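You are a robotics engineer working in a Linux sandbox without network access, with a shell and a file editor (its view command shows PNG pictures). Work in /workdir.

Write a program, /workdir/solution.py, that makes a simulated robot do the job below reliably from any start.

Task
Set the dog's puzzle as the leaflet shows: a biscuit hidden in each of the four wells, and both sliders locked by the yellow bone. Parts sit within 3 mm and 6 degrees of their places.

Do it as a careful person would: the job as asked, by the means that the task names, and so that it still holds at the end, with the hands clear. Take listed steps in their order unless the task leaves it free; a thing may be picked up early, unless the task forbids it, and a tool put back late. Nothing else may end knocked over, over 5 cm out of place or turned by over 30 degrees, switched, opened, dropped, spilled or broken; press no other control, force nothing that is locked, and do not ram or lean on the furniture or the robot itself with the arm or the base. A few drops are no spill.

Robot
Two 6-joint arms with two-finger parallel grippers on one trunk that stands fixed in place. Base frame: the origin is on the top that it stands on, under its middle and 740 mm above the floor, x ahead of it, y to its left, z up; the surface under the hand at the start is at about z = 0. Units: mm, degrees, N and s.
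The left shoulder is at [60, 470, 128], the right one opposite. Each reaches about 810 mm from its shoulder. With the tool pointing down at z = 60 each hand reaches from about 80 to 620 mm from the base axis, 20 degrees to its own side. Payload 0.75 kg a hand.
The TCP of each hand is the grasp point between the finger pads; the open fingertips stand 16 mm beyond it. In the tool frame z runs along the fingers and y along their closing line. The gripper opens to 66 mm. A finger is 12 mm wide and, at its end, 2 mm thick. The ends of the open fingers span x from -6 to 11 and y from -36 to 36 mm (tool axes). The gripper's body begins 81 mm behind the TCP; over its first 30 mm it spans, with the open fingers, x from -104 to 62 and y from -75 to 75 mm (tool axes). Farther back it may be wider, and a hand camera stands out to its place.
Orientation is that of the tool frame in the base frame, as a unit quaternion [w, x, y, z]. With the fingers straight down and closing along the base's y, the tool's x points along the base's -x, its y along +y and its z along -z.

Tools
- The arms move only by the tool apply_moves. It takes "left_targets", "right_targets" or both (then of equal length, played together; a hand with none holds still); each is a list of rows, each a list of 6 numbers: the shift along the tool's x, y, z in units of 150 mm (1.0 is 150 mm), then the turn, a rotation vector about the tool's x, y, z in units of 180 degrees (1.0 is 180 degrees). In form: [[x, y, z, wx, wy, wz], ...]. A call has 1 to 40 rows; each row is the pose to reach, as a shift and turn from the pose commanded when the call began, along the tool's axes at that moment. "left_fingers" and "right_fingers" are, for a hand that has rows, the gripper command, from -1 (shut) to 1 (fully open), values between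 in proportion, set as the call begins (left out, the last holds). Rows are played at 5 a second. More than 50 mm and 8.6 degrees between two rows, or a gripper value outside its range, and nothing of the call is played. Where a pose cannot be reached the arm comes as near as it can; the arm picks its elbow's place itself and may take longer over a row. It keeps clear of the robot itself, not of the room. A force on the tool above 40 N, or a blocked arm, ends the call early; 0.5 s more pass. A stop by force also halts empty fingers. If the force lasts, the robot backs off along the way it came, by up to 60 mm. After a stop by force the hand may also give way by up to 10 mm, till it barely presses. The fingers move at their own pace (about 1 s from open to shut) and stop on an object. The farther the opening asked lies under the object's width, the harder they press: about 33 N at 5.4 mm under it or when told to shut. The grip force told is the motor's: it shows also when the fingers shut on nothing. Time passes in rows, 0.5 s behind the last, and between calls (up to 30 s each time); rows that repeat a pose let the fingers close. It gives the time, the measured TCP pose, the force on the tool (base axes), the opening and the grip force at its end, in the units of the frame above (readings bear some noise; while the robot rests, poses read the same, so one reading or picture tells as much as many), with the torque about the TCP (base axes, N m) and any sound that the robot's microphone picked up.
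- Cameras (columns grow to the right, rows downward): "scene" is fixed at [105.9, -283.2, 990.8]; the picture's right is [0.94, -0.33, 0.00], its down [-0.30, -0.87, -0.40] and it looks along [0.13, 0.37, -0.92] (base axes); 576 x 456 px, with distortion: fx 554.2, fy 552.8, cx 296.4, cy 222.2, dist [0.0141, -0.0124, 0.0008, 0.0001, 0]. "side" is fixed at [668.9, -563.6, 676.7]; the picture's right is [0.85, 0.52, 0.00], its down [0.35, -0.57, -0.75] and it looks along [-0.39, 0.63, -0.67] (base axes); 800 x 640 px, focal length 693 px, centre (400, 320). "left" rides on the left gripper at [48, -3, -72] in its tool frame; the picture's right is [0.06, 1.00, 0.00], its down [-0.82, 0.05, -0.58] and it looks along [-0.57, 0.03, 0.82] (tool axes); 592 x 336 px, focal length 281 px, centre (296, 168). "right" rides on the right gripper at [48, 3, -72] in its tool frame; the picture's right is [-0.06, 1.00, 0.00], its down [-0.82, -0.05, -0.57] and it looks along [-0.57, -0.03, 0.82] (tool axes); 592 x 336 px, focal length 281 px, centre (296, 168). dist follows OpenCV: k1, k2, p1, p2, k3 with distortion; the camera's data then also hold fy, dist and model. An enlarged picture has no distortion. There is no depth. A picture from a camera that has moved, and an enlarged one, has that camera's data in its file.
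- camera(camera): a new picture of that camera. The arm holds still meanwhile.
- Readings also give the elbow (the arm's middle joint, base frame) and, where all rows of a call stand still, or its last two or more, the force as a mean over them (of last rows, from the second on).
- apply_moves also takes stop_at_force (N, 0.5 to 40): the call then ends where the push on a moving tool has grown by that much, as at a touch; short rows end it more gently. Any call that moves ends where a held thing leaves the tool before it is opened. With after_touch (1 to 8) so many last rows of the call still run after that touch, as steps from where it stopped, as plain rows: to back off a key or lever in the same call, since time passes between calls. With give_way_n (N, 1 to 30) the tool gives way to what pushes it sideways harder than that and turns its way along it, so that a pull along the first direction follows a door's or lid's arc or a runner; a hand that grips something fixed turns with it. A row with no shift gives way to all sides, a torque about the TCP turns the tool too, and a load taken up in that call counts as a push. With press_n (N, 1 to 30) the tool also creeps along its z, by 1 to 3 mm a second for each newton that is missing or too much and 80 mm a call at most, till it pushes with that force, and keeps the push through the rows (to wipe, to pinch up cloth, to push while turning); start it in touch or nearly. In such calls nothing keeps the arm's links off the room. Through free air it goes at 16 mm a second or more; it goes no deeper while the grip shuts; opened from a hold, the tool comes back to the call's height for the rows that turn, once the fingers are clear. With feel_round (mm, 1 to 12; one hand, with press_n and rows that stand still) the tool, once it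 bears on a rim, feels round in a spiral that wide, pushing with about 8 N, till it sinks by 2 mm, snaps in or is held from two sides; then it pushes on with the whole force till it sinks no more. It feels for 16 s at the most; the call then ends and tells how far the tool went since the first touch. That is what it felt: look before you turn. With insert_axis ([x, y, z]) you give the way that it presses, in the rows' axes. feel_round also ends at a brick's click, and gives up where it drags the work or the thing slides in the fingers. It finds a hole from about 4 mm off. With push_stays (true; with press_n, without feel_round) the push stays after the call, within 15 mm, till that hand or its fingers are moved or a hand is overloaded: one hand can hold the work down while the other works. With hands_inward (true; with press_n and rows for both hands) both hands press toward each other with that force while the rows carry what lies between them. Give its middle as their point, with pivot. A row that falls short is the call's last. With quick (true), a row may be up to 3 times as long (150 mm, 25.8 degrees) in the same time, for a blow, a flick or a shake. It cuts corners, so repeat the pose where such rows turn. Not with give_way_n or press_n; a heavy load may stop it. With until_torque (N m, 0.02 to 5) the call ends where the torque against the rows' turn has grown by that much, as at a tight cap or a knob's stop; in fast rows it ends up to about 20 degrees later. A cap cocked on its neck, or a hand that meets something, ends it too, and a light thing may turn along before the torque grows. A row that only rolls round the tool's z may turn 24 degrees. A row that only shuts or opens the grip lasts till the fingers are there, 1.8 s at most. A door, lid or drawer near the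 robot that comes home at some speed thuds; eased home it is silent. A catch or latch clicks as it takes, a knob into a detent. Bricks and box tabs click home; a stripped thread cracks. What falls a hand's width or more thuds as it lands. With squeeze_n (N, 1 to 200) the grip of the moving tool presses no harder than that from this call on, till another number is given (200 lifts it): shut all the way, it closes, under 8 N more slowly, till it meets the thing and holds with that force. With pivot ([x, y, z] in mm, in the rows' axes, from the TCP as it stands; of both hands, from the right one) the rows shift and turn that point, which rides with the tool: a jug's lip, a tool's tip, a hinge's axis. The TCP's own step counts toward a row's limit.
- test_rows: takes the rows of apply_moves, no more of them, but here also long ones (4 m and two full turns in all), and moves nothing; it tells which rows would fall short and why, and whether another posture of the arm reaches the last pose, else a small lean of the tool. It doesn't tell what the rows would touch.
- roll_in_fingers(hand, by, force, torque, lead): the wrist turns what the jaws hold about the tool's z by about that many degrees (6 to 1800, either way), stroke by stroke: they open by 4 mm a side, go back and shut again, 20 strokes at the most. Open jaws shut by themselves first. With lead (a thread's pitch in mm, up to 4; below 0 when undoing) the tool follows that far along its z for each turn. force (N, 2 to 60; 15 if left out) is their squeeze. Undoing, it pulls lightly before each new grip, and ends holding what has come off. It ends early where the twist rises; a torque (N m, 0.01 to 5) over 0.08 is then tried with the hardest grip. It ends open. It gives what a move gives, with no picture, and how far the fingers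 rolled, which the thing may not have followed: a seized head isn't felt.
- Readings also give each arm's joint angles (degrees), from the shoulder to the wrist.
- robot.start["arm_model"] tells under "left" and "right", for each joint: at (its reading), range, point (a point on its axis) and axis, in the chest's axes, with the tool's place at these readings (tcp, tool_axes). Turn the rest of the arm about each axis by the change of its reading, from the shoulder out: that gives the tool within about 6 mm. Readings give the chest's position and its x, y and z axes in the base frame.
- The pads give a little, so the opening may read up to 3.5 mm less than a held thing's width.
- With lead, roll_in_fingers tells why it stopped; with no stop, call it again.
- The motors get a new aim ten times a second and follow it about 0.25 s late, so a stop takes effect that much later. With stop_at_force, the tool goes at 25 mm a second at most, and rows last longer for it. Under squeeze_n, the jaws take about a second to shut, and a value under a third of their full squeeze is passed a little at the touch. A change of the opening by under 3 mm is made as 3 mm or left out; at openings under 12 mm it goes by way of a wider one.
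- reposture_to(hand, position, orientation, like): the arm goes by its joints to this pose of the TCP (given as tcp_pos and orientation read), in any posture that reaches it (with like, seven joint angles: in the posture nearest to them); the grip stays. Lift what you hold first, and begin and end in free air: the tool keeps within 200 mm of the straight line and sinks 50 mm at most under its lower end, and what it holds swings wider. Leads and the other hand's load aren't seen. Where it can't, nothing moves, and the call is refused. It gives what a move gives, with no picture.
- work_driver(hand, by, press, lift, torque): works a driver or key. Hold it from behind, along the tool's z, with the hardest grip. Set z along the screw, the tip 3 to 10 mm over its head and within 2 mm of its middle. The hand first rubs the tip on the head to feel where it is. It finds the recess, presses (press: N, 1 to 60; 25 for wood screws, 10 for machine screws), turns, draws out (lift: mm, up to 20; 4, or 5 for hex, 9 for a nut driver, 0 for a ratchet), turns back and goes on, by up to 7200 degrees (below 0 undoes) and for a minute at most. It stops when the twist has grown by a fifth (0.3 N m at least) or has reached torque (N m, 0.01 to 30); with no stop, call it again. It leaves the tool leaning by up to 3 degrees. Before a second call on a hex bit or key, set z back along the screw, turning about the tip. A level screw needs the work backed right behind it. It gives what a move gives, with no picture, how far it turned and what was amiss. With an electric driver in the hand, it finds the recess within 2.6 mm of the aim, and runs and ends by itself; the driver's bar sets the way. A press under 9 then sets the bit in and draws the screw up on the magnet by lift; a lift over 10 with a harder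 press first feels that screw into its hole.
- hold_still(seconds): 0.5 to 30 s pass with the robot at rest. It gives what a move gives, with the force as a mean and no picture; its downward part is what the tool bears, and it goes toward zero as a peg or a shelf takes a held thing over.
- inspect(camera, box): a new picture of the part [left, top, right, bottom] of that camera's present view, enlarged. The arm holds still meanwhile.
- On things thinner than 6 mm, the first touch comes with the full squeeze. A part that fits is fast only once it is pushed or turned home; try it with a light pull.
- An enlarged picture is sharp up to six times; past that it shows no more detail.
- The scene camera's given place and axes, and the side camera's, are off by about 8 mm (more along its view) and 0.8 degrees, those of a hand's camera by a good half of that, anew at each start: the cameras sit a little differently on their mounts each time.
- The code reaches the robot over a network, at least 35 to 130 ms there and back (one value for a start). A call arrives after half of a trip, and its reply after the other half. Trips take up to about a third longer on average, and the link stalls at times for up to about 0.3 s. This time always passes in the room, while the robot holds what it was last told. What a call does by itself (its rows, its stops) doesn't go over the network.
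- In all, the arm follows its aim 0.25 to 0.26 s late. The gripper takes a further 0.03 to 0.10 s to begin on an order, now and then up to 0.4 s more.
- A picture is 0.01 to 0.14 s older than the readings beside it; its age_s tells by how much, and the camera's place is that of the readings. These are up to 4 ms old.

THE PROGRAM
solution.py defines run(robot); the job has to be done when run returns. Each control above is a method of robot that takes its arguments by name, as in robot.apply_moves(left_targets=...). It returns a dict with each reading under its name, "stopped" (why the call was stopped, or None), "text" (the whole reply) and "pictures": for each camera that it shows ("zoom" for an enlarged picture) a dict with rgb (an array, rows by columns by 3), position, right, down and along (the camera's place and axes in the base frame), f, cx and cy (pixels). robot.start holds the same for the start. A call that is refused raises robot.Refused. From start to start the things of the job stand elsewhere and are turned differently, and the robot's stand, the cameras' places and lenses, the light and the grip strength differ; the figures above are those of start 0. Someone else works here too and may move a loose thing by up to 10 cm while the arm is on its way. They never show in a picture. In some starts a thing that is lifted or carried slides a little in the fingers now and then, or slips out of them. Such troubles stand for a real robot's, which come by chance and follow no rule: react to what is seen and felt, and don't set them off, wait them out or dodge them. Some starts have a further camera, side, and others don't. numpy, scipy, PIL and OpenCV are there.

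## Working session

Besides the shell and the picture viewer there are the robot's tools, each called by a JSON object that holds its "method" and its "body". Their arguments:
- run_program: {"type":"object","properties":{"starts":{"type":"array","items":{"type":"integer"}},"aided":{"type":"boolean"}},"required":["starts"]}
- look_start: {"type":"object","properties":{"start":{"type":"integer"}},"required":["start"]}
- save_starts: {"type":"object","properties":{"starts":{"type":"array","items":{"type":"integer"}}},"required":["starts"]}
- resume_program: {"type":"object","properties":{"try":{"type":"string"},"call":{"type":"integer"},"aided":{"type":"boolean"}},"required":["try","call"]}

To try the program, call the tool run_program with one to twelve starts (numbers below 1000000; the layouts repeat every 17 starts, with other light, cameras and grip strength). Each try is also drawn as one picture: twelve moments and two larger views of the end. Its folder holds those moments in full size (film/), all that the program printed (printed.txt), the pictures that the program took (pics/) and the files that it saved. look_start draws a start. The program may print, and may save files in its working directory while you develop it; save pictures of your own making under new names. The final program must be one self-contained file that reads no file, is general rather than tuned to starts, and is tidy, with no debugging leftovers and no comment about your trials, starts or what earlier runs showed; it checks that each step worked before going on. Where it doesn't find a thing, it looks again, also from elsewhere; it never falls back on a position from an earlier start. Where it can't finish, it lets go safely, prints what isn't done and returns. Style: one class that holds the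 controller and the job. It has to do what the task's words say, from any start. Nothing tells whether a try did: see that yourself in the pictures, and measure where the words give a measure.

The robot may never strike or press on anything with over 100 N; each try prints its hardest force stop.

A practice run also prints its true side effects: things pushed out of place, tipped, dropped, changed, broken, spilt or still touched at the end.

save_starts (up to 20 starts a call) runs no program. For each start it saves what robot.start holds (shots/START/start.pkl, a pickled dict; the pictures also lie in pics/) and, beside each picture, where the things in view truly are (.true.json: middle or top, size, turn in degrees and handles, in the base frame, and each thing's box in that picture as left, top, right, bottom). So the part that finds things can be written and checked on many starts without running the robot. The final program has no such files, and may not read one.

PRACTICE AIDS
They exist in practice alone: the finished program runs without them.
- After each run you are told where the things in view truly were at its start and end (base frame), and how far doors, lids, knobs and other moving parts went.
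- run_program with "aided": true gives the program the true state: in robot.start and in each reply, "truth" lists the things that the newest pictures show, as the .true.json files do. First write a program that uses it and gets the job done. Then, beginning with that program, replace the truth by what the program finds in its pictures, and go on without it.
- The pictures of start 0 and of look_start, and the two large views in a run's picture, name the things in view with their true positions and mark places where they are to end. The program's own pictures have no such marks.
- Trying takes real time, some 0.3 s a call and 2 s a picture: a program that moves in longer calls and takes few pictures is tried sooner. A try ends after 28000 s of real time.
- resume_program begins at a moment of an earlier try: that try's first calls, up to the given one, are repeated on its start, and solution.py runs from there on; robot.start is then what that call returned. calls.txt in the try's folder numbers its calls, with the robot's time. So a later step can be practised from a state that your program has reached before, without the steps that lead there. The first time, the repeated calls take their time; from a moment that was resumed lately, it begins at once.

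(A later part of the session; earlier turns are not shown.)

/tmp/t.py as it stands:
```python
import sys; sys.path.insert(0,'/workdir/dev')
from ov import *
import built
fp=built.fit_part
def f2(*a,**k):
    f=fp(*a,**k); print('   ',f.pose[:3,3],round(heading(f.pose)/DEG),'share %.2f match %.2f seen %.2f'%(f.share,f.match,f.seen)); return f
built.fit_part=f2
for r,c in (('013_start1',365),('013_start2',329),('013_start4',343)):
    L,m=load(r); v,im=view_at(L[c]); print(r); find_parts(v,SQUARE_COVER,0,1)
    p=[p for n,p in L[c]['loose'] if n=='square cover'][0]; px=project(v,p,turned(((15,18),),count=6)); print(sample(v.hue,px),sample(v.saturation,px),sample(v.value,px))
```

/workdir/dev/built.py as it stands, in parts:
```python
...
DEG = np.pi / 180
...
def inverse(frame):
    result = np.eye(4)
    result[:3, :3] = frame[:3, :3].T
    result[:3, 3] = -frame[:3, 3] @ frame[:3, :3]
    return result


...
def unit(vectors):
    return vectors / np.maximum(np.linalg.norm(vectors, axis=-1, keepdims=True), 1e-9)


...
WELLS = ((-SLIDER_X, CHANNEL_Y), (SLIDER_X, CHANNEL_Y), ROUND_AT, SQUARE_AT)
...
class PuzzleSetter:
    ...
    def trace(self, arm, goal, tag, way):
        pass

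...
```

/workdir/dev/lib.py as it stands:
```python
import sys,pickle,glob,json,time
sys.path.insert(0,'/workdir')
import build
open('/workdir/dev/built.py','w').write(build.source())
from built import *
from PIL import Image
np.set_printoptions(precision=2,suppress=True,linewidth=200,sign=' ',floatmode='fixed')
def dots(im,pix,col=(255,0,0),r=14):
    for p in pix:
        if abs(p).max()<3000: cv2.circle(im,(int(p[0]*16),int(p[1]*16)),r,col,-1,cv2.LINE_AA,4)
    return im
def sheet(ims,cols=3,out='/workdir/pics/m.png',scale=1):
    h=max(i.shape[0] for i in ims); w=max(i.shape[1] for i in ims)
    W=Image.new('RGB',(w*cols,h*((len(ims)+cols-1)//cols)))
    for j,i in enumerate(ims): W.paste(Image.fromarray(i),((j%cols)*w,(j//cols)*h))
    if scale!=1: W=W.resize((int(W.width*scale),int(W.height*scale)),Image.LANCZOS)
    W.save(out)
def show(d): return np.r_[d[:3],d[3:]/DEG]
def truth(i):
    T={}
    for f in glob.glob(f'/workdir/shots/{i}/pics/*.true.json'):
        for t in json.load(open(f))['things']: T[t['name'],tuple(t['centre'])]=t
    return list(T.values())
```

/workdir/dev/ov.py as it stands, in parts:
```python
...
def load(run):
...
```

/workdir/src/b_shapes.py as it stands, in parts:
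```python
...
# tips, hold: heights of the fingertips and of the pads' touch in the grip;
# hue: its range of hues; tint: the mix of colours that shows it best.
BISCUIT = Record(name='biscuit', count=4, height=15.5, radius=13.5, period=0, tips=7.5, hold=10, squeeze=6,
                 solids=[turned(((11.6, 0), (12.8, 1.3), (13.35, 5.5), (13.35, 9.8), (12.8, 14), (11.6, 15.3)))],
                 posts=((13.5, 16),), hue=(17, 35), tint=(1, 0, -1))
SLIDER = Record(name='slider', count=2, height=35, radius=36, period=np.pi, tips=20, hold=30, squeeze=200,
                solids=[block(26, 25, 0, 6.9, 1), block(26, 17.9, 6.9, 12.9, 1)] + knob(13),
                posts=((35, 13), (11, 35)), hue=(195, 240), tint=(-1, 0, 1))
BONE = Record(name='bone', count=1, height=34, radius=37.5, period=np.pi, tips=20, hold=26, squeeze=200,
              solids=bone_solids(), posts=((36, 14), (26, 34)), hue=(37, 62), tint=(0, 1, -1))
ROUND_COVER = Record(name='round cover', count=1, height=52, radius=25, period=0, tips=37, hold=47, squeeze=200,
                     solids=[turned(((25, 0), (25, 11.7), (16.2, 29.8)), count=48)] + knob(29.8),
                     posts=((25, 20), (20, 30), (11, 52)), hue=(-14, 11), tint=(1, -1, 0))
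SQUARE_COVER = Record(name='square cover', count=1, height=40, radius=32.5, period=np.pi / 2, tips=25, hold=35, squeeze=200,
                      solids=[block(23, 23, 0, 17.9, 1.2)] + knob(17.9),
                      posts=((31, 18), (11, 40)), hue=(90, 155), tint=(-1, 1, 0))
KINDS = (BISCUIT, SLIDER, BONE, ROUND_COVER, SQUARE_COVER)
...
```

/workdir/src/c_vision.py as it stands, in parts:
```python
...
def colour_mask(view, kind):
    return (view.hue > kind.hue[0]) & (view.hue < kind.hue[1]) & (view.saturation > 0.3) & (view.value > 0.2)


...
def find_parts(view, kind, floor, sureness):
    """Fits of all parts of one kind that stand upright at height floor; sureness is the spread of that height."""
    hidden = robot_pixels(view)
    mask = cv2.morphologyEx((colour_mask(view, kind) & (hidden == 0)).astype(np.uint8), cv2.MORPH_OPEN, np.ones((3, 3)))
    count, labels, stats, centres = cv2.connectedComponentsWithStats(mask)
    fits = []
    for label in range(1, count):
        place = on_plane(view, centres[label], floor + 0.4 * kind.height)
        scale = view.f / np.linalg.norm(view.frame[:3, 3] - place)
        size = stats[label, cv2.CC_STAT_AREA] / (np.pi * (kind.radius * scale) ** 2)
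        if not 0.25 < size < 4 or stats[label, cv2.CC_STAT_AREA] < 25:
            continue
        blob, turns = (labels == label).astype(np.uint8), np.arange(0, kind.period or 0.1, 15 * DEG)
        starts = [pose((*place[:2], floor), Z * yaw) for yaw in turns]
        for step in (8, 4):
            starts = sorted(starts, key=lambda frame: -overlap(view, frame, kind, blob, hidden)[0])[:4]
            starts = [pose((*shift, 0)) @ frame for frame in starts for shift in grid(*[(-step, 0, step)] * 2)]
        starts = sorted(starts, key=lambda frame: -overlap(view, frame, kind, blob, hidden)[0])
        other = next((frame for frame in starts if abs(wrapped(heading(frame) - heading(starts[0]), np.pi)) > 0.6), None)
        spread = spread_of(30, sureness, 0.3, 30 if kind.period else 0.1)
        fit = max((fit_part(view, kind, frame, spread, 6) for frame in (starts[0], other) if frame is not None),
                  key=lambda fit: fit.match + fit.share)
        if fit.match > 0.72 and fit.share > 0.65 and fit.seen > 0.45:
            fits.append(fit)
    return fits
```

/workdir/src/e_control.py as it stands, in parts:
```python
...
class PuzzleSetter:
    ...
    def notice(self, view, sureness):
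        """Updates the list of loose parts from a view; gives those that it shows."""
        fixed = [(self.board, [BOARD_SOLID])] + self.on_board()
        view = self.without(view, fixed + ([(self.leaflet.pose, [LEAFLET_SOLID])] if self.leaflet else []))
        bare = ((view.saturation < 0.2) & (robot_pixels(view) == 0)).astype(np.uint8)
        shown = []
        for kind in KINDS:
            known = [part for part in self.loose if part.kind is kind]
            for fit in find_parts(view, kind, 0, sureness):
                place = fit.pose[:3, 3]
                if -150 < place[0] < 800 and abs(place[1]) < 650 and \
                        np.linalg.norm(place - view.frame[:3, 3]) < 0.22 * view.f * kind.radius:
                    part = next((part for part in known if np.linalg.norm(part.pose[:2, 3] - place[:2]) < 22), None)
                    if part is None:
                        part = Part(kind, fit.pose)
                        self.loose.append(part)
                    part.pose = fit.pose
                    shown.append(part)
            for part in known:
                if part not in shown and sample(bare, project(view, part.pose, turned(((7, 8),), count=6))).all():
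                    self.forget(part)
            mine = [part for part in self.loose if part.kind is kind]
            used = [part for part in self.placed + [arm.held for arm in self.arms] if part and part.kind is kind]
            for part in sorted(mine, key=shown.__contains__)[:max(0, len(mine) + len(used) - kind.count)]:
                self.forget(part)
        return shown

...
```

View /workdir/pics/m.png

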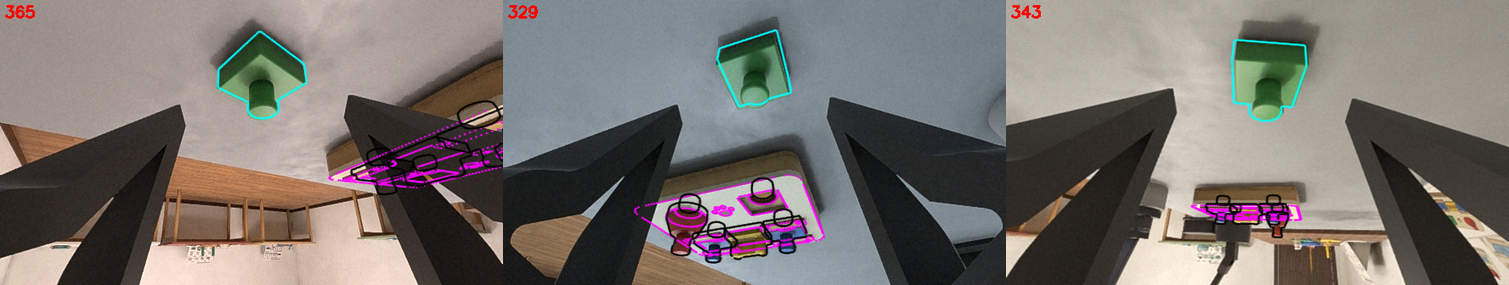

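```bash
cd /workdir && python3 - <<'EOF'
p='src/b_shapes.py'; s=open(p).read()
s=s.replace("hue=(17, 35), tint","hue=(17, 35), palest=0.3, tint").replace("hue=(195, 240), tint","hue=(195, 240), palest=0.2, tint")
s=s.replace("hue=(37, 62), tint","hue=(37, 62), palest=0.3, tint").replace("hue=(-14, 11), tint","hue=(-14, 11), palest=0.22, tint").replace("hue=(90, 155), tint","hue=(90, 155), palest=0.14, tint")
s=s.replace("# hue: its range of hues; tint:","# hue, palest: its range of hues and least saturation; tint:")
open(p,'w').write(s)
p='src/c_vision.py'; s=open(p).read()
s=s.replace("(view.hue < kind.hue[1]) & (view.saturation > 0.3)","(view.hue < kind.hue[1]) & (view.saturation > kind.palest)")
s=s.replace("if fit.match > 0.72 and fit.share > 0.65 and fit.seen > 0.45:","if min(fit.match, fit.share) > 0.6 and fit.match + fit.share > 1.45 and fit.seen > 0.45:")
open(p,'w').write(s)
p='src/e_control.py'; s=open(p).read()
s=s.replace("bare = ((view.saturation < 0.2)","bare = ((view.saturation < 0.14)")
open(p,'w').write(s)
EOF
python3 /tmp/t.py; cat dev/t_survey.py; grep -h -B1 -A0 "PLAN bis\|release\|INSPECT bis" runs/013_start[2356]/trace.txt | grep "PLAN\|release\|INSPECT" | cut -c13-130 | sed 's/way None.*//'
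```

```text
013_start1
    [ 384.68 -195.24   -1.07] 82 share 1.00 match 0.98 seen 0.96
    [ 384.68 -195.24   -1.08] -8 share 1.00 match 0.98 seen 0.95
[ 116.29  114.81  117.97  109.19  117.97  120.54] [ 0.20  0.20  0.29  0.34  0.26  0.57] [ 1.14  1.16  0.79  0.69  1.07  0.45]
013_start2
    [ 218.40 -165.30   -0.74] 77 share 1.00 match 0.98 seen 0.96
    [ 218.39 -165.30   -0.73] -13 share 1.00 match 0.98 seen 0.96
[ 122.87  123.87  125.10  122.37  125.22  124.65] [ 0.27  0.23  0.31  0.44  0.21  0.48] [ 1.18  1.14  0.75  0.64  1.19  0.72]
013_start4
    [317.53 305.19  -1.57] 74 share 0.96 match 0.99 seen 0.97
    [317.52 305.17  -1.58] -16 share 0.97 match 0.99 seen 0.97
[ 120.12  115.65  117.68  117.51  120.86  122.43] [ 0.33  0.47  0.25  0.22  0.27  0.54] [ 1.09  0.58  1.22  1.27  1.11  0.60]
from lib import *
NAME={'dog biscuit':'biscuit','blue slider':'slider','yellow bone block':'bone','red round cover':'round cover','green square cover':'square cover'}
ims=[]
for i in range(17):
  s=pickle.load(open(f'shots/{i}/start.pkl','rb')); T=truth(i)
  for c in sys.argv[1:]:
    p=s['pictures'][c]; v=view_of(p,table_colour(p),camera_pose(p)); im=p['rgb'].copy(); t0=time.time()
    b=[t for t in T if 'board' in t['name']][0]; B=pose((*b['centre'][:2],0),Z*b['yaw']*DEG)
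    f=find_board(v,np.array([280,0.]),400,spread_of(30,15,1,5)); t1=time.time()
    if f: v.frame=B@inverse(f.pose)@v.frame; print(i,c,show(difference(B,f.pose)),round(f.share,2),f.count,end=' ')
    else: print(i,c,'no board',end=' ')
    L=find_leaflet(v); t2=time.time(); l=[t for t in T if t['name']=='leaflet']
    print('leaflet',round(float(L.score),2),show(difference(pose((*l[0]['centre'][:2],0),Z*l[0]['yaw']*DEG)@pose(-Y*96.5),L.pose))[[0,1,5]] if l else L.pose[:2,3])
    C=LEAFLET_SOLID[[0,1,4,3,0]]; dots(im,project(v,L.pose,np.vstack([np.linspace(a,b,30) for a,b in zip(C,C[1:])])))
    v.hidden=grown(silhouette(v,B,[BOARD_SOLID])|silhouette(v,L.pose,[LEAFLET_SOLID]),1); o=''
    for n,k in [(k.name,k) for k in KINDS]:
        for f in find_parts(v,k,0,4):
            dots(im,solid_outline(v,f.pose,k.solids)[1],(255,255,255),8)
            t=min([t for t in T if NAME.get(t['name'])==n],key=lambda t:np.linalg.norm(f.pose[:2,3]-t['centre'][:2]))
            o+=' %s %.0fmm %.0f° %.2f/%.2f;'%(n[:2],np.linalg.norm(f.pose[:2,3]-t['centre'][:2]),wrapped(heading(f.pose)-t['yaw']*DEG,k.period or .001)/DEG,f.match,f.share)
    print('   ',o,'t %.1f %.1f %.1f'%(t1-t0,t2-t1,time.time()-t2)); ims.append(im)
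sheet(ims[:9]); sheet(ims[9:],out='pics/m2.png')
PLAN biscuit right [209 -275] -> [52 46]  yaw 45 lean 10 cost 1.7
    release at [-0.3 0.4 -0.0] rot [-0.0 -0.2 -0.0] 
  INSPECT biscuit share 1.00 n 40 [-0.1 0.2 0.0 0.0 -0.0 -0.0] true [0.7 0.9 0.0] tilt 0 yaw 0
PLAN biscuit right [-2 -252] -> [-52 46]  yaw 105 lean 10 cost 2.4
    release at [-0.0 0.7 -2.0] rot [0.3 -0.5 -0.0] 
  INSPECT biscuit share 1.00 n 40 [-0.1 0.8 0.0 0.0 -0.0 -0.0] true [0.3 -0.0 0.0] tilt 0 yaw -0
PLAN biscuit right [375 -200] -> [56 -40]  yaw 45 lean 20 cost 4.2
    release at [-0.8 -0.2 -0.3] rot [-0.5 -0.2 0.1] 
  INSPECT biscuit share 0.96 n 24 [-0.7 0.1 0.0 0.0 0.0 -0.0] true [-0.0 0.9 0.0] tilt 0 yaw 0
PLAN biscuit right [158 -221] -> [-56 -40]  yaw 75 lean 20 cost 7.5
    release at [-0.8 -0.8 0.2] rot [0.1 -0.1 -0.3] 
  INSPECT biscuit share 0.89 n 25 [-1.0 -1.1 0.0 0.0 -0.0 0.0] true [-0.6 -1.5 0.0] tilt 0 yaw 0
PLAN biscuit left [128 266] -> [56 -40]  yaw 285 lean 0 cost 1.3
    release at [-0.3 -0.1 0.3] rot [-0.3 -0.2 0.1] 
  INSPECT biscuit share 1.00 n 40 [-0.1 0.0 0.0 -0.0 0.0 0.0] true [-0.2 -0.3 0.0] tilt 0 yaw 0
PLAN biscuit left [124 207] -> [-56 -40]  yaw 285 lean 0 cost 1.4
    release at [-0.3 0.2 -0.3] rot [-0.1 -0.1 0.1] 
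  INSPECT biscuit share 1.00 n 40 [-0.1 0.0 0.0 -0.0 0.0 -0.0] true [-0.4 -1.0 0.0] tilt 0 yaw 0
PLAN biscuit left [232 207] -> [52 46]  yaw 315 lean 10 cost 1.7
    release at [0.5 0.3 -0.6] rot [-0.2 -0.3 0.0] 
  INSPECT biscuit share 1.00 n 40 [0.7 1.0 0.0 0.0 0.0 -0.0] true [0.3 0.2 0.0] tilt 0 yaw 0
PLAN biscuit left [212 303] -> [-52 46]  yaw 330 lean 10 cost 2.9
    release at [-0.3 0.3 -1.4] rot [-0.6 -0.4 -0.4] 
  INSPECT biscuit share 1.00 n 40 [-0.7 2.9 0.0 0.0 0.0 0.0] true [-0.4 2.4 0.0] tilt 0 yaw -0
PLAN biscuit left [262 271] -> [56 -40]  yaw 75 lean 0 cost 1.3
    release at [-0.3 0.1 0.6] rot [-0.1 -0.2 -0.3] 
  INSPECT biscuit share 0.97 n 39 [-0.4 0.4 -0.0 0.0 -0.0 -0.0] true [-1.0 0.6 0.0] tilt 0 yaw 0
PLAN biscuit left [320 248] -> [52 46]  yaw 75 lean 0 cost 1.3
    release at [-1.5 -0.3 0.2] rot [-0.1 0.0 -0.1] 
  INSPECT biscuit share 1.00 n 40 [0.4 0.9 0.0 0.0 -0.0 -0.0] true [0.6 0.3 0.0] tilt 0 yaw -0
PLAN biscuit left [379 279] -> [-56 -40]  yaw 345 lean -10 cost 3.4
PLAN biscuit left [351 317] -> [-56 -40]  yaw 345 lean -10 cost 3.4
    release at [-0.6 -0.4 -0.9] rot [0.0 0.1 0.2] 
  INSPECT biscuit share 1.00 n 40 [-1.0 -0.7 0.0 0.0 -0.0 -0.0] true [-1.1 -0.5 0.0] tilt 0 yaw 0
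PLAN biscuit left [242 221] -> [-52 46]  yaw 300 lean 20 cost 4.0
    release at [0.9 -0.1 -0.7] rot [-0.0 -0.5 0.0] 
  INSPECT biscuit share 1.00 n 40 [-0.2 0.3 -0.0 -0.0 -0.0 -0.0] true [0.6 0.4 0.0] tilt 0 yaw 0
PLAN biscuit left [147 287] -> [52 46]  yaw 300 lean 0 cost 1.5
    release at [-0.4 -0.3 -0.6] rot [1.3 -0.2 -0.1] 
  INSPECT biscuit share 0.97 n 39 [-1.4 2.3 0.0 0.0 -0.0 -0.0] true [-2.5 2.4 0.0] tilt 0 yaw 0
PLAN biscuit left [189 129] -> [-52 46]  yaw 300 lean 10 cost 1.7
    release at [0.3 0.4 -0.6] rot [-0.2 0.4 -0.5] 
  INSPECT biscuit share 1.00 n 40 [-3.3 -0.6 -0.0 0.0 -0.0 0.0] true [-4.1 -0.3 0.0] tilt 0 yaw -0
PLAN biscuit left [291 312] -> [56 -40]  yaw 330 lean 20 cost 3.9
PLAN biscuit left [322 212] -> [56 -40]  yaw 315 lean 20 cost 3.9
    release at [0.5 -0.3 -0.4] rot [0.2 -0.1 -0.4] 
  INSPECT biscuit share 0.93 n 26 [-0.1 -1.6 0.0 0.0 -0.0 -0.0] true [-0.2 -0.8 0.0] tilt 0 yaw 0
PLAN biscuit left [198 290] -> [-56 -40]  yaw 315 lean 20 cost 5.0
    release at [0.4 -1.1 1.0] rot [-0.3 0.1 0.2] 
  INSPECT biscuit share 1.00 n 24 [-1.5 0.1 -0.0 -0.0 -0.0 -0.0] true [-1.9 0.3 0.0] tilt 0 yaw 0
```

```bash
cd /workdir && cat > dev/t_bis2.py <<'EOF'
from ov import *
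import re
for run in sorted(sum((glob.glob(f'/workdir/runs/{a}_start*') for a in sys.argv[1:]),[])):
    run=run.split('/')[-1]; L,m=load(run); lines=open(f'/workdir/runs/{run}/trace.txt').read().splitlines()
    for i,line in enumerate(lines):
        if 'INSPECT bis' not in line or 'release' not in ''.join(lines[i-9:i]): continue
        c=int(line.split()[0]); d=np.array(re.search(r'\[(.*?)\]',line).group(1).split(),float)[:3]
        prev=max(k for k in L if k<c and L[k]['held']); lp=L[prev]; T=inverse(lp['board'])@lp['tool']; P=T@lp['held'][1]
        w=min(WELLS,key=lambda w:np.hypot(*(P[:2,3]-w))); mv=np.r_[w,0]+d-P[:3,3]; mv[2]=0
        ax=unit(T[:3,0]*(1,1,0)); ay=unit(T[:3,1]*(1,1,0))
        bm=re.search(r'\[(.*?)\]',[l for l in lines[i-3:i] if 'board True' in l][-1]).group(1).split()[:2]
        print(run[-7:],c,'off %.1f moved x %.1f y %.1f'%(np.hypot(*d[:2]),mv@ax,mv@ay),'z %.1f lean %.0f'%(P[2,3],np.arcsin(-T[2,0])/DEG),'grip',lp['held'][1][:3,3],'board',bm)
EOF
python3 dev/t_bis2.py 013
```

```text
_start1 57 off 0.5 moved x 0.1 y 1.1 z 22.4 lean 6 grip [  2.94   0.03  25.75] board ['0.4', '0.1']
_start1 101 off 0.9 moved x -1.7 y 1.4 z 25.3 lean 16 grip [  4.69   0.03  20.84] board ['-0.2', '0.3']
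_start1 149 off 0.8 moved x -0.6 y 0.6 z 29.0 lean 21 grip [  5.53   0.05  22.22] board ['0.2', '0.2']
_start1 197 off 0.6 moved x -1.2 y 0.5 z 28.4 lean 28 grip [  7.62   0.09  18.52] board ['-0.6', '0.1']
_start2 59 off 0.2 moved x 0.1 y 0.3 z 24.6 lean 10 grip [ 6.66 -0.01 21.97] board ['-0.2', '0.1']
_start2 95 off 0.8 moved x -0.1 y -0.4 z 23.9 lean 10 grip [ 4.49 -0.03 21.26] board ['-0.3', '2.0']
_start2 121 off 0.7 moved x 0.4 y -0.2 z 25.7 lean 21 grip [ 6.66 -0.03 21.36] board ['-0.6', '-0.2']
_start2 161 off 1.5 moved x -0.0 y -0.0 z 27.3 lean 20 grip [ 4.75 -0.03 20.95] board ['-0.2', '-0.0']
_start3 61 off 0.1 moved x -0.3 y -0.3 z 24.3 lean -0 grip [  3.72   0.07  23.23] board ['0.6', '0.5']
_start3 85 off 0.1 moved x -0.2 y -0.0 z 23.7 lean -0 grip [  1.15   0.05  22.39] board ['0.4', '0.9']
_start3 118 off 1.2 moved x -0.6 y -0.3 z 23.3 lean 11 grip [  7.98   0.02  23.10] board ['0.7', '0.2']
_start3 150 off 3.0 moved x -2.5 y -0.6 z 24.1 lean 9 grip [ 3.54 -0.02 22.91] board ['0.2', '0.2']
_start4 69 off 0.8 moved x -0.4 y -0.2 z 27.5 lean 9 grip [ 4.67 -0.05 20.23] board ['-0.8', '-0.5']
_start4 105 off 1.3 moved x 0.2 y -0.1 z 25.3 lean 16 grip [  4.33   0.04  21.52] board ['-0.5', '0.1']
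_start4 135 off 1.9 moved x -1.0 y -0.2 z 25.2 lean 20 grip [  9.32   0.06  21.15] board ['-0.4', '0.1']
_start4 162 off 0.7 moved x -1.3 y 0.1 z 26.9 lean 20 grip [ 2.23 -0.04 20.98] board ['-0.1', '0.0']
_start5 57 off 0.6 moved x 0.6 y -0.2 z 24.3 lean -0 grip [  1.59   0.08  23.03] board ['-0.4', '-0.1']
_start5 105 off 1.0 moved x -1.8 y -0.9 z 25.9 lean -0 grip [  2.32   0.07  21.27] board ['0.4', '-0.2']
_start5 141 off 1.2 moved x -0.0 y -0.5 z 24.1 lean -10 grip [-0.93  0.08 22.43] board ['-0.3', '0.2']
_start5 173 off 0.4 moved x -1.1 y 0.2 z 25.2 lean 20 grip [ 5.32 -0.13 22.18] board ['0.4', '0.7']
_start6 67 off 2.7 moved x -0.5 y 2.9 z 22.5 lean 1 grip [  4.07   0.20  24.36] board ['0.6', '0.2']
_start6 95 off 3.4 moved x -1.1 y -3.5 z 25.2 lean 10 grip [ 1.91 -0.07 21.53] board ['1.6', '-0.3']
_start6 140 off 1.6 moved x -0.8 y -0.9 z 24.6 lean 20 grip [ 6.37 -0.04 22.19] board ['0.4', '0.3']
_start6 172 off 1.5 moved x 1.2 y -1.7 z 28.6 lean 21 grip [ 5.44 -0.00 20.49] board ['0.5', '-0.2']
```

View /workdir/start0/pics/000_side.png

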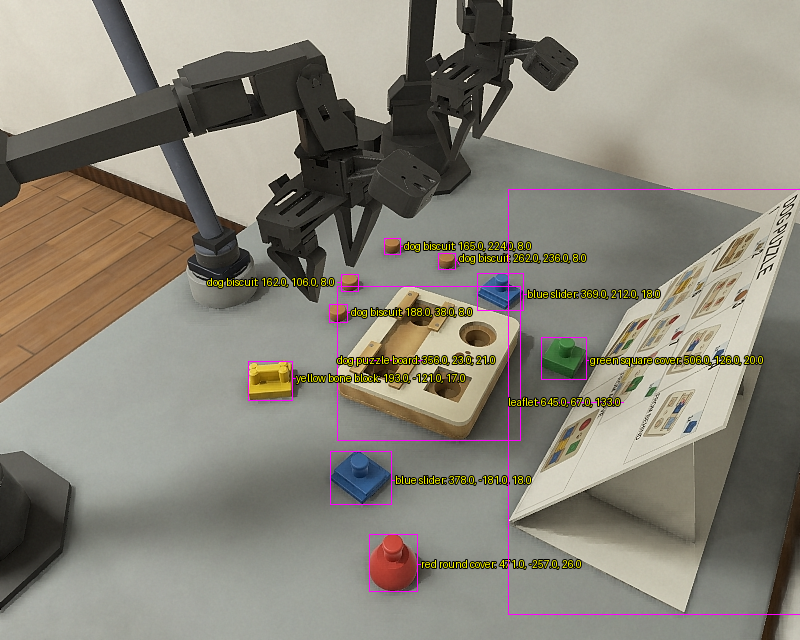

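{"method": "run_program", "body": {"starts": [1,2,7,8,9,10,11,12,13,14,15,16], "aided": true}}

```text
start 1: the program ran to its end; ended at 623 s after 446 calls; force stops 0; side effects: none; picture: runs/014_start1/film.png
truly, at the start (base frame, mm): dog puzzle board middle [352.0, 49.0, 21.0], turned 12.0 degrees; dog biscuit middle [307.0, -190.0, 8.0], turned 6.0 degrees; dog biscuit middle [252.0, -252.0, 8.0], turned -2.0 degrees; dog biscuit middle [-2.0, -146.0, 8.0], turned 12.0 degrees; dog biscuit middle [4.0, -205.0, 8.0], turned 139.0 degrees; blue slider middle [108.0, -156.0, 18.0], turned 151.0 degrees; blue slider middle [82.0, 304.0, 18.0], turned 2.0 degrees; yellow bone block middle [198.0, 274.0, 17.0], turned 86.0 degrees; red round cover middle [151.0, 90.0, 26.0], turned 155.0 degrees; green square cover middle [378.0, -196.0, 20.0], turned -8.0 degrees
truly, at the end (base frame, mm): dog puzzle board middle [353.0, 49.0, 21.0], turned 12.0 degrees; dog biscuit middle [395.0, 105.0, 17.0], turned 164.0 degrees; blue slider middle [416.0, 21.0, 47.0], turned -168.0 degrees; blue slider middle [307.0, -2.0, 47.0], turned -168.0 degrees; yellow bone block middle [360.0, 11.0, 46.0], turned 12.0 degrees; red round cover middle [292.0, 84.0, 55.0], turned 167.0 degrees; green square cover middle [378.0, -196.0, 20.0], turned -8.0 degrees
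the square cover is not where it was
the square cover is not where it was
the square cover is not where it was
the square cover is not where it was
the square cover is not where it was
the square cover is not where it was
the square cover is not where it was
the square cover is not where it was
the square cover is not where it was
the square cover is not where it was
the square cover is not where it was
the square cover is not where it was
 446  622.5 END cpu 46

start 2: the program ran to its end; ended at 607 s after 422 calls; force stops 0; side effects: none; picture: runs/014_start2/film.png
truly, at the start (base frame, mm): dog puzzle board middle [350.0, 9.0, 21.0], turned 170.0 degrees; dog biscuit middle [374.0, -197.0, 8.0], turned -108.0 degrees; dog biscuit middle [214.0, -271.0, 8.0], turned 128.0 degrees; dog biscuit middle [157.0, -223.0, 8.0], turned 46.0 degrees; dog biscuit middle [4.0, -251.0, 8.0], turned 93.0 degrees; blue slider middle [47.0, -135.0, 18.0], turned -99.0 degrees; blue slider middle [-5.0, 225.0, 18.0], turned -141.0 degrees; yellow bone block middle [352.0, 239.0, 17.0], turned -126.0 degrees; red round cover middle [135.0, -29.0, 26.0], turned 115.0 degrees; green square cover middle [219.0, -164.0, 20.0], turned 78.0 degrees
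truly, at the end (base frame, mm): dog puzzle board middle [351.0, 10.0, 21.0], turned 169.0 degrees; dog biscuit middle [293.0, -25.0, 17.0], turned 114.0 degrees; blue slider middle [303.0, 59.0, 47.0], turned 169.0 degrees; blue slider middle [414.0, 40.0, 47.0], turned -11.0 degrees; yellow bone block middle [358.0, 50.0, 46.0], turned -11.0 degrees; red round cover middle [394.0, -45.0, 55.0], turned 88.0 degrees; green square cover middle [219.0, -164.0, 20.0], turned 78.0 degrees
the square cover is not where it was
the square cover is not where it was
the square cover is not where it was
the square cover is not where it was
the square cover is not where it was
the square cover is not where it was
the square cover is not where it was
the square cover is not where it was
the square cover is not where it was
the square cover is not where it was
the square cover is not where it was
the square cover is not where it was
 422  606.8 END cpu 45

start 7: the program ran to its end; ended at 563 s after 381 calls; force stops 0; side effects: none; picture: runs/014_start7/film.png
truly, at the start (base frame, mm): dog puzzle board middle [308.0, -64.0, 21.0], turned -180.0 degrees; dog biscuit middle [265.0, 106.0, 8.0], turned -91.0 degrees; dog biscuit middle [206.0, 140.0, 8.0], turned 158.0 degrees; dog biscuit middle [258.0, 166.0, 8.0], turned -132.0 degrees; dog biscuit middle [198.0, 251.0, 8.0], turned 165.0 degrees; blue slider middle [418.0, 126.0, 18.0], turned -173.0 degrees; blue slider middle [283.0, -294.0, 18.0], turned -17.0 degrees; yellow bone block middle [160.0, -241.0, 17.0], turned 74.0 degrees; red round cover middle [380.0, -206.0, 26.0], turned 110.0 degrees; green square cover middle [304.0, 319.0, 20.0], turned 172.0 degrees; leaflet middle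 [586.0, -112.0, 133.0], turned -97.0 degrees
truly, at the end (base frame, mm): dog puzzle board middle [306.0, -67.0, 21.0], turned -179.0 degrees; dog biscuit middle [359.0, -114.0, 17.0], turned 126.0 degrees; dog biscuit middle [254.0, -112.0, 17.0], turned 152.0 degrees; blue slider middle [250.0, -27.0, 47.0], turned -179.0 degrees; blue slider middle [362.0, -26.0, 47.0], turned 1.0 degrees; yellow bone block middle [306.0, -27.0, 46.0], turned 1.0 degrees; red round cover middle [359.0, -113.0, 55.0], turned -105.0 degrees; green square cover middle [254.0, -113.0, 49.0], turned -179.0 degrees
the board is out of sight
the slider needs another grip
the round cover is not where it was
 381  563.1 END cpu 21

start 8: the program ran to its end; ended at 482 s after 360 calls; force stops 0; side effects: none; picture: runs/014_start8/film.png
truly, at the start (base frame, mm): dog puzzle board middle [219.0, 12.0, 21.0], turned -11.0 degrees; dog biscuit middle [234.0, 201.0, 8.0], turned 77.0 degrees; dog biscuit middle [251.0, 265.0, 8.0], turned -53.0 degrees; dog biscuit middle [325.0, 179.0, 8.0], turned 2.0 degrees; dog biscuit middle [332.0, 294.0, 8.0], turned 102.0 degrees; blue slider middle [462.0, 129.0, 18.0], turned -60.0 degrees; blue slider middle [325.0, -422.0, 18.0], turned -52.0 degrees; yellow bone block middle [292.0, -294.0, 17.0], turned 104.0 degrees; red round cover middle [209.0, -146.0, 26.0], turned 95.0 degrees; green square cover middle [494.0, 214.0, 20.0], turned -106.0 degrees; leaflet middle [632.0, -152.0, 133.0], turned -104.0 degrees
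truly, at the end (base frame, mm): dog puzzle board middle [215.0, 11.0, 21.0], turned -13.0 degrees; dog biscuit middle [277.0, 43.0, 17.0], turned -26.0 degrees; dog biscuit middle [175.0, 69.0, 17.0], turned -34.0 degrees; dog biscuit middle [155.0, -16.0, 17.0], turned -70.0 degrees; dog biscuit middle [264.0, -40.0, 17.0], turned 13.0 degrees; blue slider middle [261.0, -41.0, 47.0], turned -13.0 degrees; blue slider middle [152.0, -15.0, 47.0], turned 167.0 degrees; yellow bone block middle [205.0, -29.0, 46.0], turned 167.0 degrees; red round cover middle [174.0, 67.0, 55.0], turned 111.0 degrees; green square cover middle [275.0, 46.0, 49.0], turned -103.0 degrees
 360  482.2 END cpu 17

start 9: the program ran to its end; ended at 501 s after 371 calls; force stops 0; side effects: none; picture: runs/014_start9/film.png
truly, at the start (base frame, mm): dog puzzle board middle [368.0, -108.0, 21.0], turned -82.0 degrees; dog biscuit middle [175.0, -35.0, 8.0], turned 164.0 degrees; dog biscuit middle [244.0, 60.0, 8.0], turned 101.0 degrees; dog biscuit middle [443.0, 80.0, 8.0], turned -125.0 degrees; dog biscuit middle [336.0, 221.0, 8.0], turned -55.0 degrees; blue slider middle [377.0, 89.0, 18.0], turned 0.0 degrees; blue slider middle [347.0, -320.0, 18.0], turned 90.0 degrees; yellow bone block middle [458.0, -429.0, 17.0], turned -22.0 degrees; red round cover middle [160.0, -248.0, 26.0], turned -90.0 degrees; green square cover middle [357.0, 294.0, 20.0], turned -133.0 degrees; leaflet middle [640.0, -10.0, 133.0], turned -76.0 degrees
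truly, at the end (base frame, mm): dog puzzle board middle [367.0, -109.0, 21.0], turned -83.0 degrees; dog biscuit middle [334.0, -169.0, 17.0], turned 98.0 degrees; dog biscuit middle [420.0, -155.0, 17.0], turned 60.0 degrees; dog biscuit middle [406.0, -52.0, 17.0], turned -150.0 degrees; dog biscuit middle [321.0, -59.0, 17.0], turned 140.0 degrees; blue slider middle [335.0, -170.0, 47.0], turned 97.0 degrees; blue slider middle [321.0, -59.0, 47.0], turned 97.0 degrees; yellow bone block middle [327.0, -115.0, 46.0], turned 97.0 degrees; red round cover middle [406.0, -53.0, 55.0], turned -98.0 degrees; green square cover middle [419.0, -156.0, 49.0], turned -83.0 degrees
 371  501.1 END cpu 17

start 10: the program ran to its end; ended at 717 s after 427 calls; force stops 0; side effects: none; picture: runs/014_start10/film.png
truly, at the start (base frame, mm): dog puzzle board middle [217.0, -48.0, 21.0], turned -92.0 degrees; dog biscuit middle [-5.0, 223.0, 8.0], turned 141.0 degrees; dog biscuit middle [141.0, 304.0, 8.0], turned 40.0 degrees; dog biscuit middle [72.0, 88.0, 8.0], turned 164.0 degrees; dog biscuit middle [234.0, 221.0, 8.0], turned 138.0 degrees; blue slider middle [233.0, 134.0, 18.0], turned 179.0 degrees; blue slider middle [108.0, -309.0, 18.0], turned -42.0 degrees; yellow bone block middle [16.0, -172.0, 17.0], turned 152.0 degrees; red round cover middle [284.0, -230.0, 26.0], turned 115.0 degrees; green square cover middle [219.0, 340.0, 20.0], turned 50.0 degrees; leaflet middle [511.0, -137.0, 133.0], turned -86.0 degrees
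truly, at the end (base frame, mm): dog puzzle board middle [216.0, -49.0, 21.0], turned -91.0 degrees; dog biscuit middle [263.0, -104.0, 17.0], turned -47.0 degrees; blue slider middle [174.0, -105.0, 47.0], turned -91.0 degrees; blue slider middle [177.0, 7.0, 47.0], turned -91.0 degrees; yellow bone block middle [176.0, -50.0, 46.0], turned -91.0 degrees; red round cover middle [262.0, 1.0, 55.0], turned 127.0 degrees; green square cover middle [219.0, 340.0, 20.0], turned 50.0 degrees
the square cover is not where it was
the square cover is not where it was
the square cover is not where it was
the square cover is not where it was
the square cover is not where it was
the square cover is not where it was
the square cover is not where it was
the square cover is not where it was
the square cover is not where it was
the square cover is not where it was
the square cover is not where it was
the square cover is not where it was
 427  717.2 END cpu 48

start 11: the program ran to its end; ended at 459 s after 339 calls; force stops 0; side effects: none; picture: runs/014_start11/film.png
truly, at the start (base frame, mm): dog puzzle board middle [285.0, 14.0, 21.0], turned -120.0 degrees; dog biscuit middle [85.0, 170.0, 8.0], turned 136.0 degrees; dog biscuit middle [193.0, 369.0, 8.0], turned -57.0 degrees; dog biscuit middle [194.0, 233.0, 8.0], turned -75.0 degrees; dog biscuit middle [116.0, 240.0, 8.0], turned -156.0 degrees; blue slider middle [340.0, 221.0, 18.0], turned -79.0 degrees; blue slider middle [387.0, -339.0, 18.0], turned 51.0 degrees; yellow bone block middle [253.0, -234.0, 17.0], turned 140.0 degrees; red round cover middle [392.0, -176.0, 26.0], turned 95.0 degrees; green square cover middle [361.0, 305.0, 20.0], turned 160.0 degrees; leaflet middle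 [562.0, 11.0, 133.0], turned -87.0 degrees
truly, at the end (base frame, mm): dog puzzle board middle [284.0, 14.0, 21.0], turned -120.0 degrees; dog biscuit middle [348.0, 38.0, 17.0], turned 150.0 degrees; dog biscuit middle [298.0, -54.0, 17.0], turned 154.0 degrees; dog biscuit middle [221.0, -14.0, 17.0], turned -75.0 degrees; dog biscuit middle [277.0, 84.0, 17.0], turned -128.0 degrees; blue slider middle [277.0, 82.0, 47.0], turned 60.0 degrees; blue slider middle [221.0, -15.0, 47.0], turned 60.0 degrees; yellow bone block middle [249.0, 34.0, 46.0], turned -120.0 degrees; red round cover middle [348.0, 36.0, 55.0], turned 110.0 degrees; green square cover middle [298.0, -53.0, 49.0], turned 60.0 degrees
 339  459.0 END cpu 16

start 12: the program ran to its end; ended at 517 s after 356 calls; force stops 0; side effects: none; picture: runs/014_start12/film.png
truly, at the start (base frame, mm): dog puzzle board middle [295.0, 9.0, 21.0], turned -174.0 degrees; dog biscuit middle [180.0, 155.0, 8.0], turned -140.0 degrees; dog biscuit middle [254.0, 338.0, 8.0], turned -41.0 degrees; dog biscuit middle [251.0, 205.0, 8.0], turned -80.0 degrees; dog biscuit middle [289.0, 280.0, 8.0], turned 64.0 degrees; blue slider middle [505.0, 149.0, 18.0], turned -60.0 degrees; blue slider middle [253.0, -388.0, 18.0], turned -45.0 degrees; yellow bone block middle [286.0, -164.0, 17.0], turned 7.0 degrees; red round cover middle [485.0, -65.0, 26.0], turned 178.0 degrees; green square cover middle [416.0, 348.0, 20.0], turned -142.0 degrees; leaflet middle [673.0, -35.0, 133.0], turned -88.0 degrees
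truly, at the end (base frame, mm): dog puzzle board middle [293.0, 6.0, 21.0], turned -173.0 degrees; dog biscuit middle [234.0, 41.0, 17.0], turned -144.0 degrees; dog biscuit middle [345.0, 52.0, 17.0], turned -82.0 degrees; dog biscuit middle [349.0, -33.0, 17.0], turned -69.0 degrees; dog biscuit middle [247.0, -45.0, 17.0], turned 52.0 degrees; blue slider middle [344.0, 52.0, 47.0], turned 7.0 degrees; blue slider middle [233.0, 40.0, 47.0], turned 7.0 degrees; yellow bone block middle [288.0, 45.0, 46.0], turned -174.0 degrees; red round cover middle [350.0, -35.0, 55.0], turned -161.0 degrees; green square cover middle [246.0, -45.0, 49.0], turned -173.0 degrees
the slider needs another grip
 356  516.4 END cpu 16

start 13: the program ran to its end; ended at 576 s after 410 calls; force stops 0; side effects: none; picture: runs/014_start13/film.png
truly, at the start (base frame, mm): dog puzzle board middle [331.0, -130.0, 21.0], turned -94.0 degrees; dog biscuit middle [212.0, 79.0, 8.0], turned -113.0 degrees; dog biscuit middle [144.0, 50.0, 8.0], turned 153.0 degrees; dog biscuit middle [166.0, -25.0, 8.0], turned 37.0 degrees; dog biscuit middle [250.0, 286.0, 8.0], turned -1.0 degrees; blue slider middle [498.0, 14.0, 18.0], turned 82.0 degrees; blue slider middle [367.0, -310.0, 18.0], turned -156.0 degrees; yellow bone block middle [250.0, -350.0, 17.0], turned 14.0 degrees; red round cover middle [501.0, -265.0, 26.0], turned -178.0 degrees; green square cover middle [365.0, 98.0, 20.0], turned 153.0 degrees; leaflet middle [658.0, -146.0, 133.0], turned -88.0 degrees
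truly, at the end (base frame, mm): dog puzzle board middle [330.0, -129.0, 21.0], turned -95.0 degrees; dog biscuit middle [296.0, -71.0, 17.0], turned -165.0 degrees; dog biscuit middle [380.0, -81.0, 17.0], turned 128.0 degrees; dog biscuit middle [372.0, -184.0, 17.0], turned -162.0 degrees; dog biscuit middle [286.0, -180.0, 17.0], turned -148.0 degrees; blue slider middle [286.0, -182.0, 47.0], turned 85.0 degrees; blue slider middle [296.0, -70.0, 47.0], turned -95.0 degrees; yellow bone block middle [290.0, -127.0, 46.0], turned 86.0 degrees; red round cover middle [380.0, -80.0, 55.0], turned -153.0 degrees; green square cover middle [371.0, -185.0, 49.0], turned 175.0 degrees
the slider is no longer where it was
 410  575.6 END cpu 21

start 14: the program ran to its end; ended at 606 s after 408 calls; force stops 0; side effects: none; picture: runs/014_start14/film.png
truly, at the start (base frame, mm): dog puzzle board middle [198.0, -43.0, 21.0], turned -68.0 degrees; dog biscuit middle [391.0, -233.0, 8.0], turned 11.0 degrees; dog biscuit middle [299.0, -287.0, 8.0], turned -135.0 degrees; dog biscuit middle [233.0, -246.0, 8.0], turned -146.0 degrees; dog biscuit middle [181.0, -260.0, 8.0], turned 92.0 degrees; blue slider middle [16.0, -127.0, 18.0], turned -115.0 degrees; blue slider middle [145.0, 278.0, 18.0], turned 90.0 degrees; yellow bone block middle [276.0, 218.0, 17.0], turned 164.0 degrees; red round cover middle [21.0, 234.0, 26.0], turned -73.0 degrees; green square cover middle [111.0, -249.0, 20.0], turned -113.0 degrees
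truly, at the end (base frame, mm): dog puzzle board middle [197.0, -41.0, 21.0], turned -69.0 degrees; dog biscuit middle [222.0, 22.0, 17.0], turned 28.0 degrees; dog biscuit middle [140.0, -5.0, 17.0], turned 81.0 degrees; dog biscuit middle [177.0, -109.0, 17.0], turned -130.0 degrees; dog biscuit middle [258.0, -72.0, 17.0], turned -143.0 degrees; blue slider middle [141.0, -3.0, 47.0], turned 111.0 degrees; blue slider middle [180.0, -107.0, 47.0], turned 111.0 degrees; yellow bone block middle [161.0, -55.0, 46.0], turned 111.0 degrees; red round cover middle [221.0, 26.0, 55.0], turned -55.0 degrees; green square cover middle [259.0, -73.0, 49.0], turned 21.0 degrees
the slider needs another grip
 408  605.6 END cpu 18

start 15: the program ran to its end; ended at 443 s after 307 calls; force stops 0; side effects: none; picture: runs/014_start15/film.png
truly, at the start (base frame, mm): dog puzzle board middle [246.0, 54.0, 21.0], turned -36.0 degrees; dog biscuit middle [222.0, -210.0, 8.0], turned -140.0 degrees; dog biscuit middle [162.0, -281.0, 8.0], turned 70.0 degrees; dog biscuit middle [191.0, -144.0, 8.0], turned 51.0 degrees; dog biscuit middle [58.0, -171.0, 8.0], turned 90.0 degrees; blue slider middle [-30.0, -194.0, 18.0], turned 163.0 degrees; blue slider middle [46.0, 226.0, 18.0], turned 39.0 degrees; yellow bone block middle [261.0, 304.0, 17.0], turned -119.0 degrees; red round cover middle [151.0, 267.0, 26.0], turned 142.0 degrees; green square cover middle [358.0, -135.0, 20.0], turned -100.0 degrees
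truly, at the end (base frame, mm): dog puzzle board middle [275.0, 16.0, 21.0], turned -20.0 degrees; dog biscuit middle [242.0, 81.0, 17.0], turned 113.0 degrees; dog biscuit middle [314.0, -44.0, 17.0], turned 65.0 degrees; dog biscuit middle [338.0, 41.0, 17.0], turned 87.0 degrees; blue slider middle [262.0, -32.0, 52.0], turned 141.0 degrees; blue slider middle [209.0, -1.0, 47.0], turned -20.0 degrees; yellow bone block middle [261.0, 304.0, 17.0], turned -119.0 degrees; red round cover middle [151.0, 267.0, 26.0], turned 142.0 degrees; green square cover middle [358.0, -135.0, 20.0], turned -100.0 degrees
the second slider does not lie in its place
a slider is not to be found
 307  442.9 END cpu 19

start 16: the program ran to its end; ended at 587 s after 374 calls; force stops 0; side effects: none; picture: runs/014_start16/film.png
truly, at the start (base frame, mm): dog puzzle board middle [388.0, 234.0, 21.0], turned -40.0 degrees; dog biscuit middle [320.0, 28.0, 8.0], turned 47.0 degrees; dog biscuit middle [383.0, -62.0, 8.0], turned 52.0 degrees; dog biscuit middle [165.0, -92.0, 8.0], turned 159.0 degrees; dog biscuit middle [7.0, -116.0, 8.0], turned 15.0 degrees; blue slider middle [79.0, -105.0, 18.0], turned -135.0 degrees; blue slider middle [128.0, 210.0, 18.0], turned -107.0 degrees; yellow bone block middle [11.0, 284.0, 17.0], turned 123.0 degrees; red round cover middle [232.0, 28.0, 26.0], turned 85.0 degrees; green square cover middle [1.0, -221.0, 20.0], turned 117.0 degrees
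truly, at the end (base frame, mm): dog puzzle board middle [388.0, 234.0, 21.0], turned -40.0 degrees; dog biscuit middle [377.0, 302.0, 17.0], turned 65.0 degrees; dog biscuit middle [458.0, 233.0, 17.0], turned -111.0 degrees; blue slider middle [405.0, 167.0, 47.0], turned 140.0 degrees; blue slider middle [319.0, 239.0, 47.0], turned 141.0 degrees; yellow bone block middle [362.0, 204.0, 46.0], turned -39.0 degrees; red round cover middle [376.0, 303.0, 55.0], turned 121.0 degrees; green square cover middle [456.0, 236.0, 49.0], turned 50.0 degrees
the bone is no longer where it was
 374  586.5 END cpu 23
```

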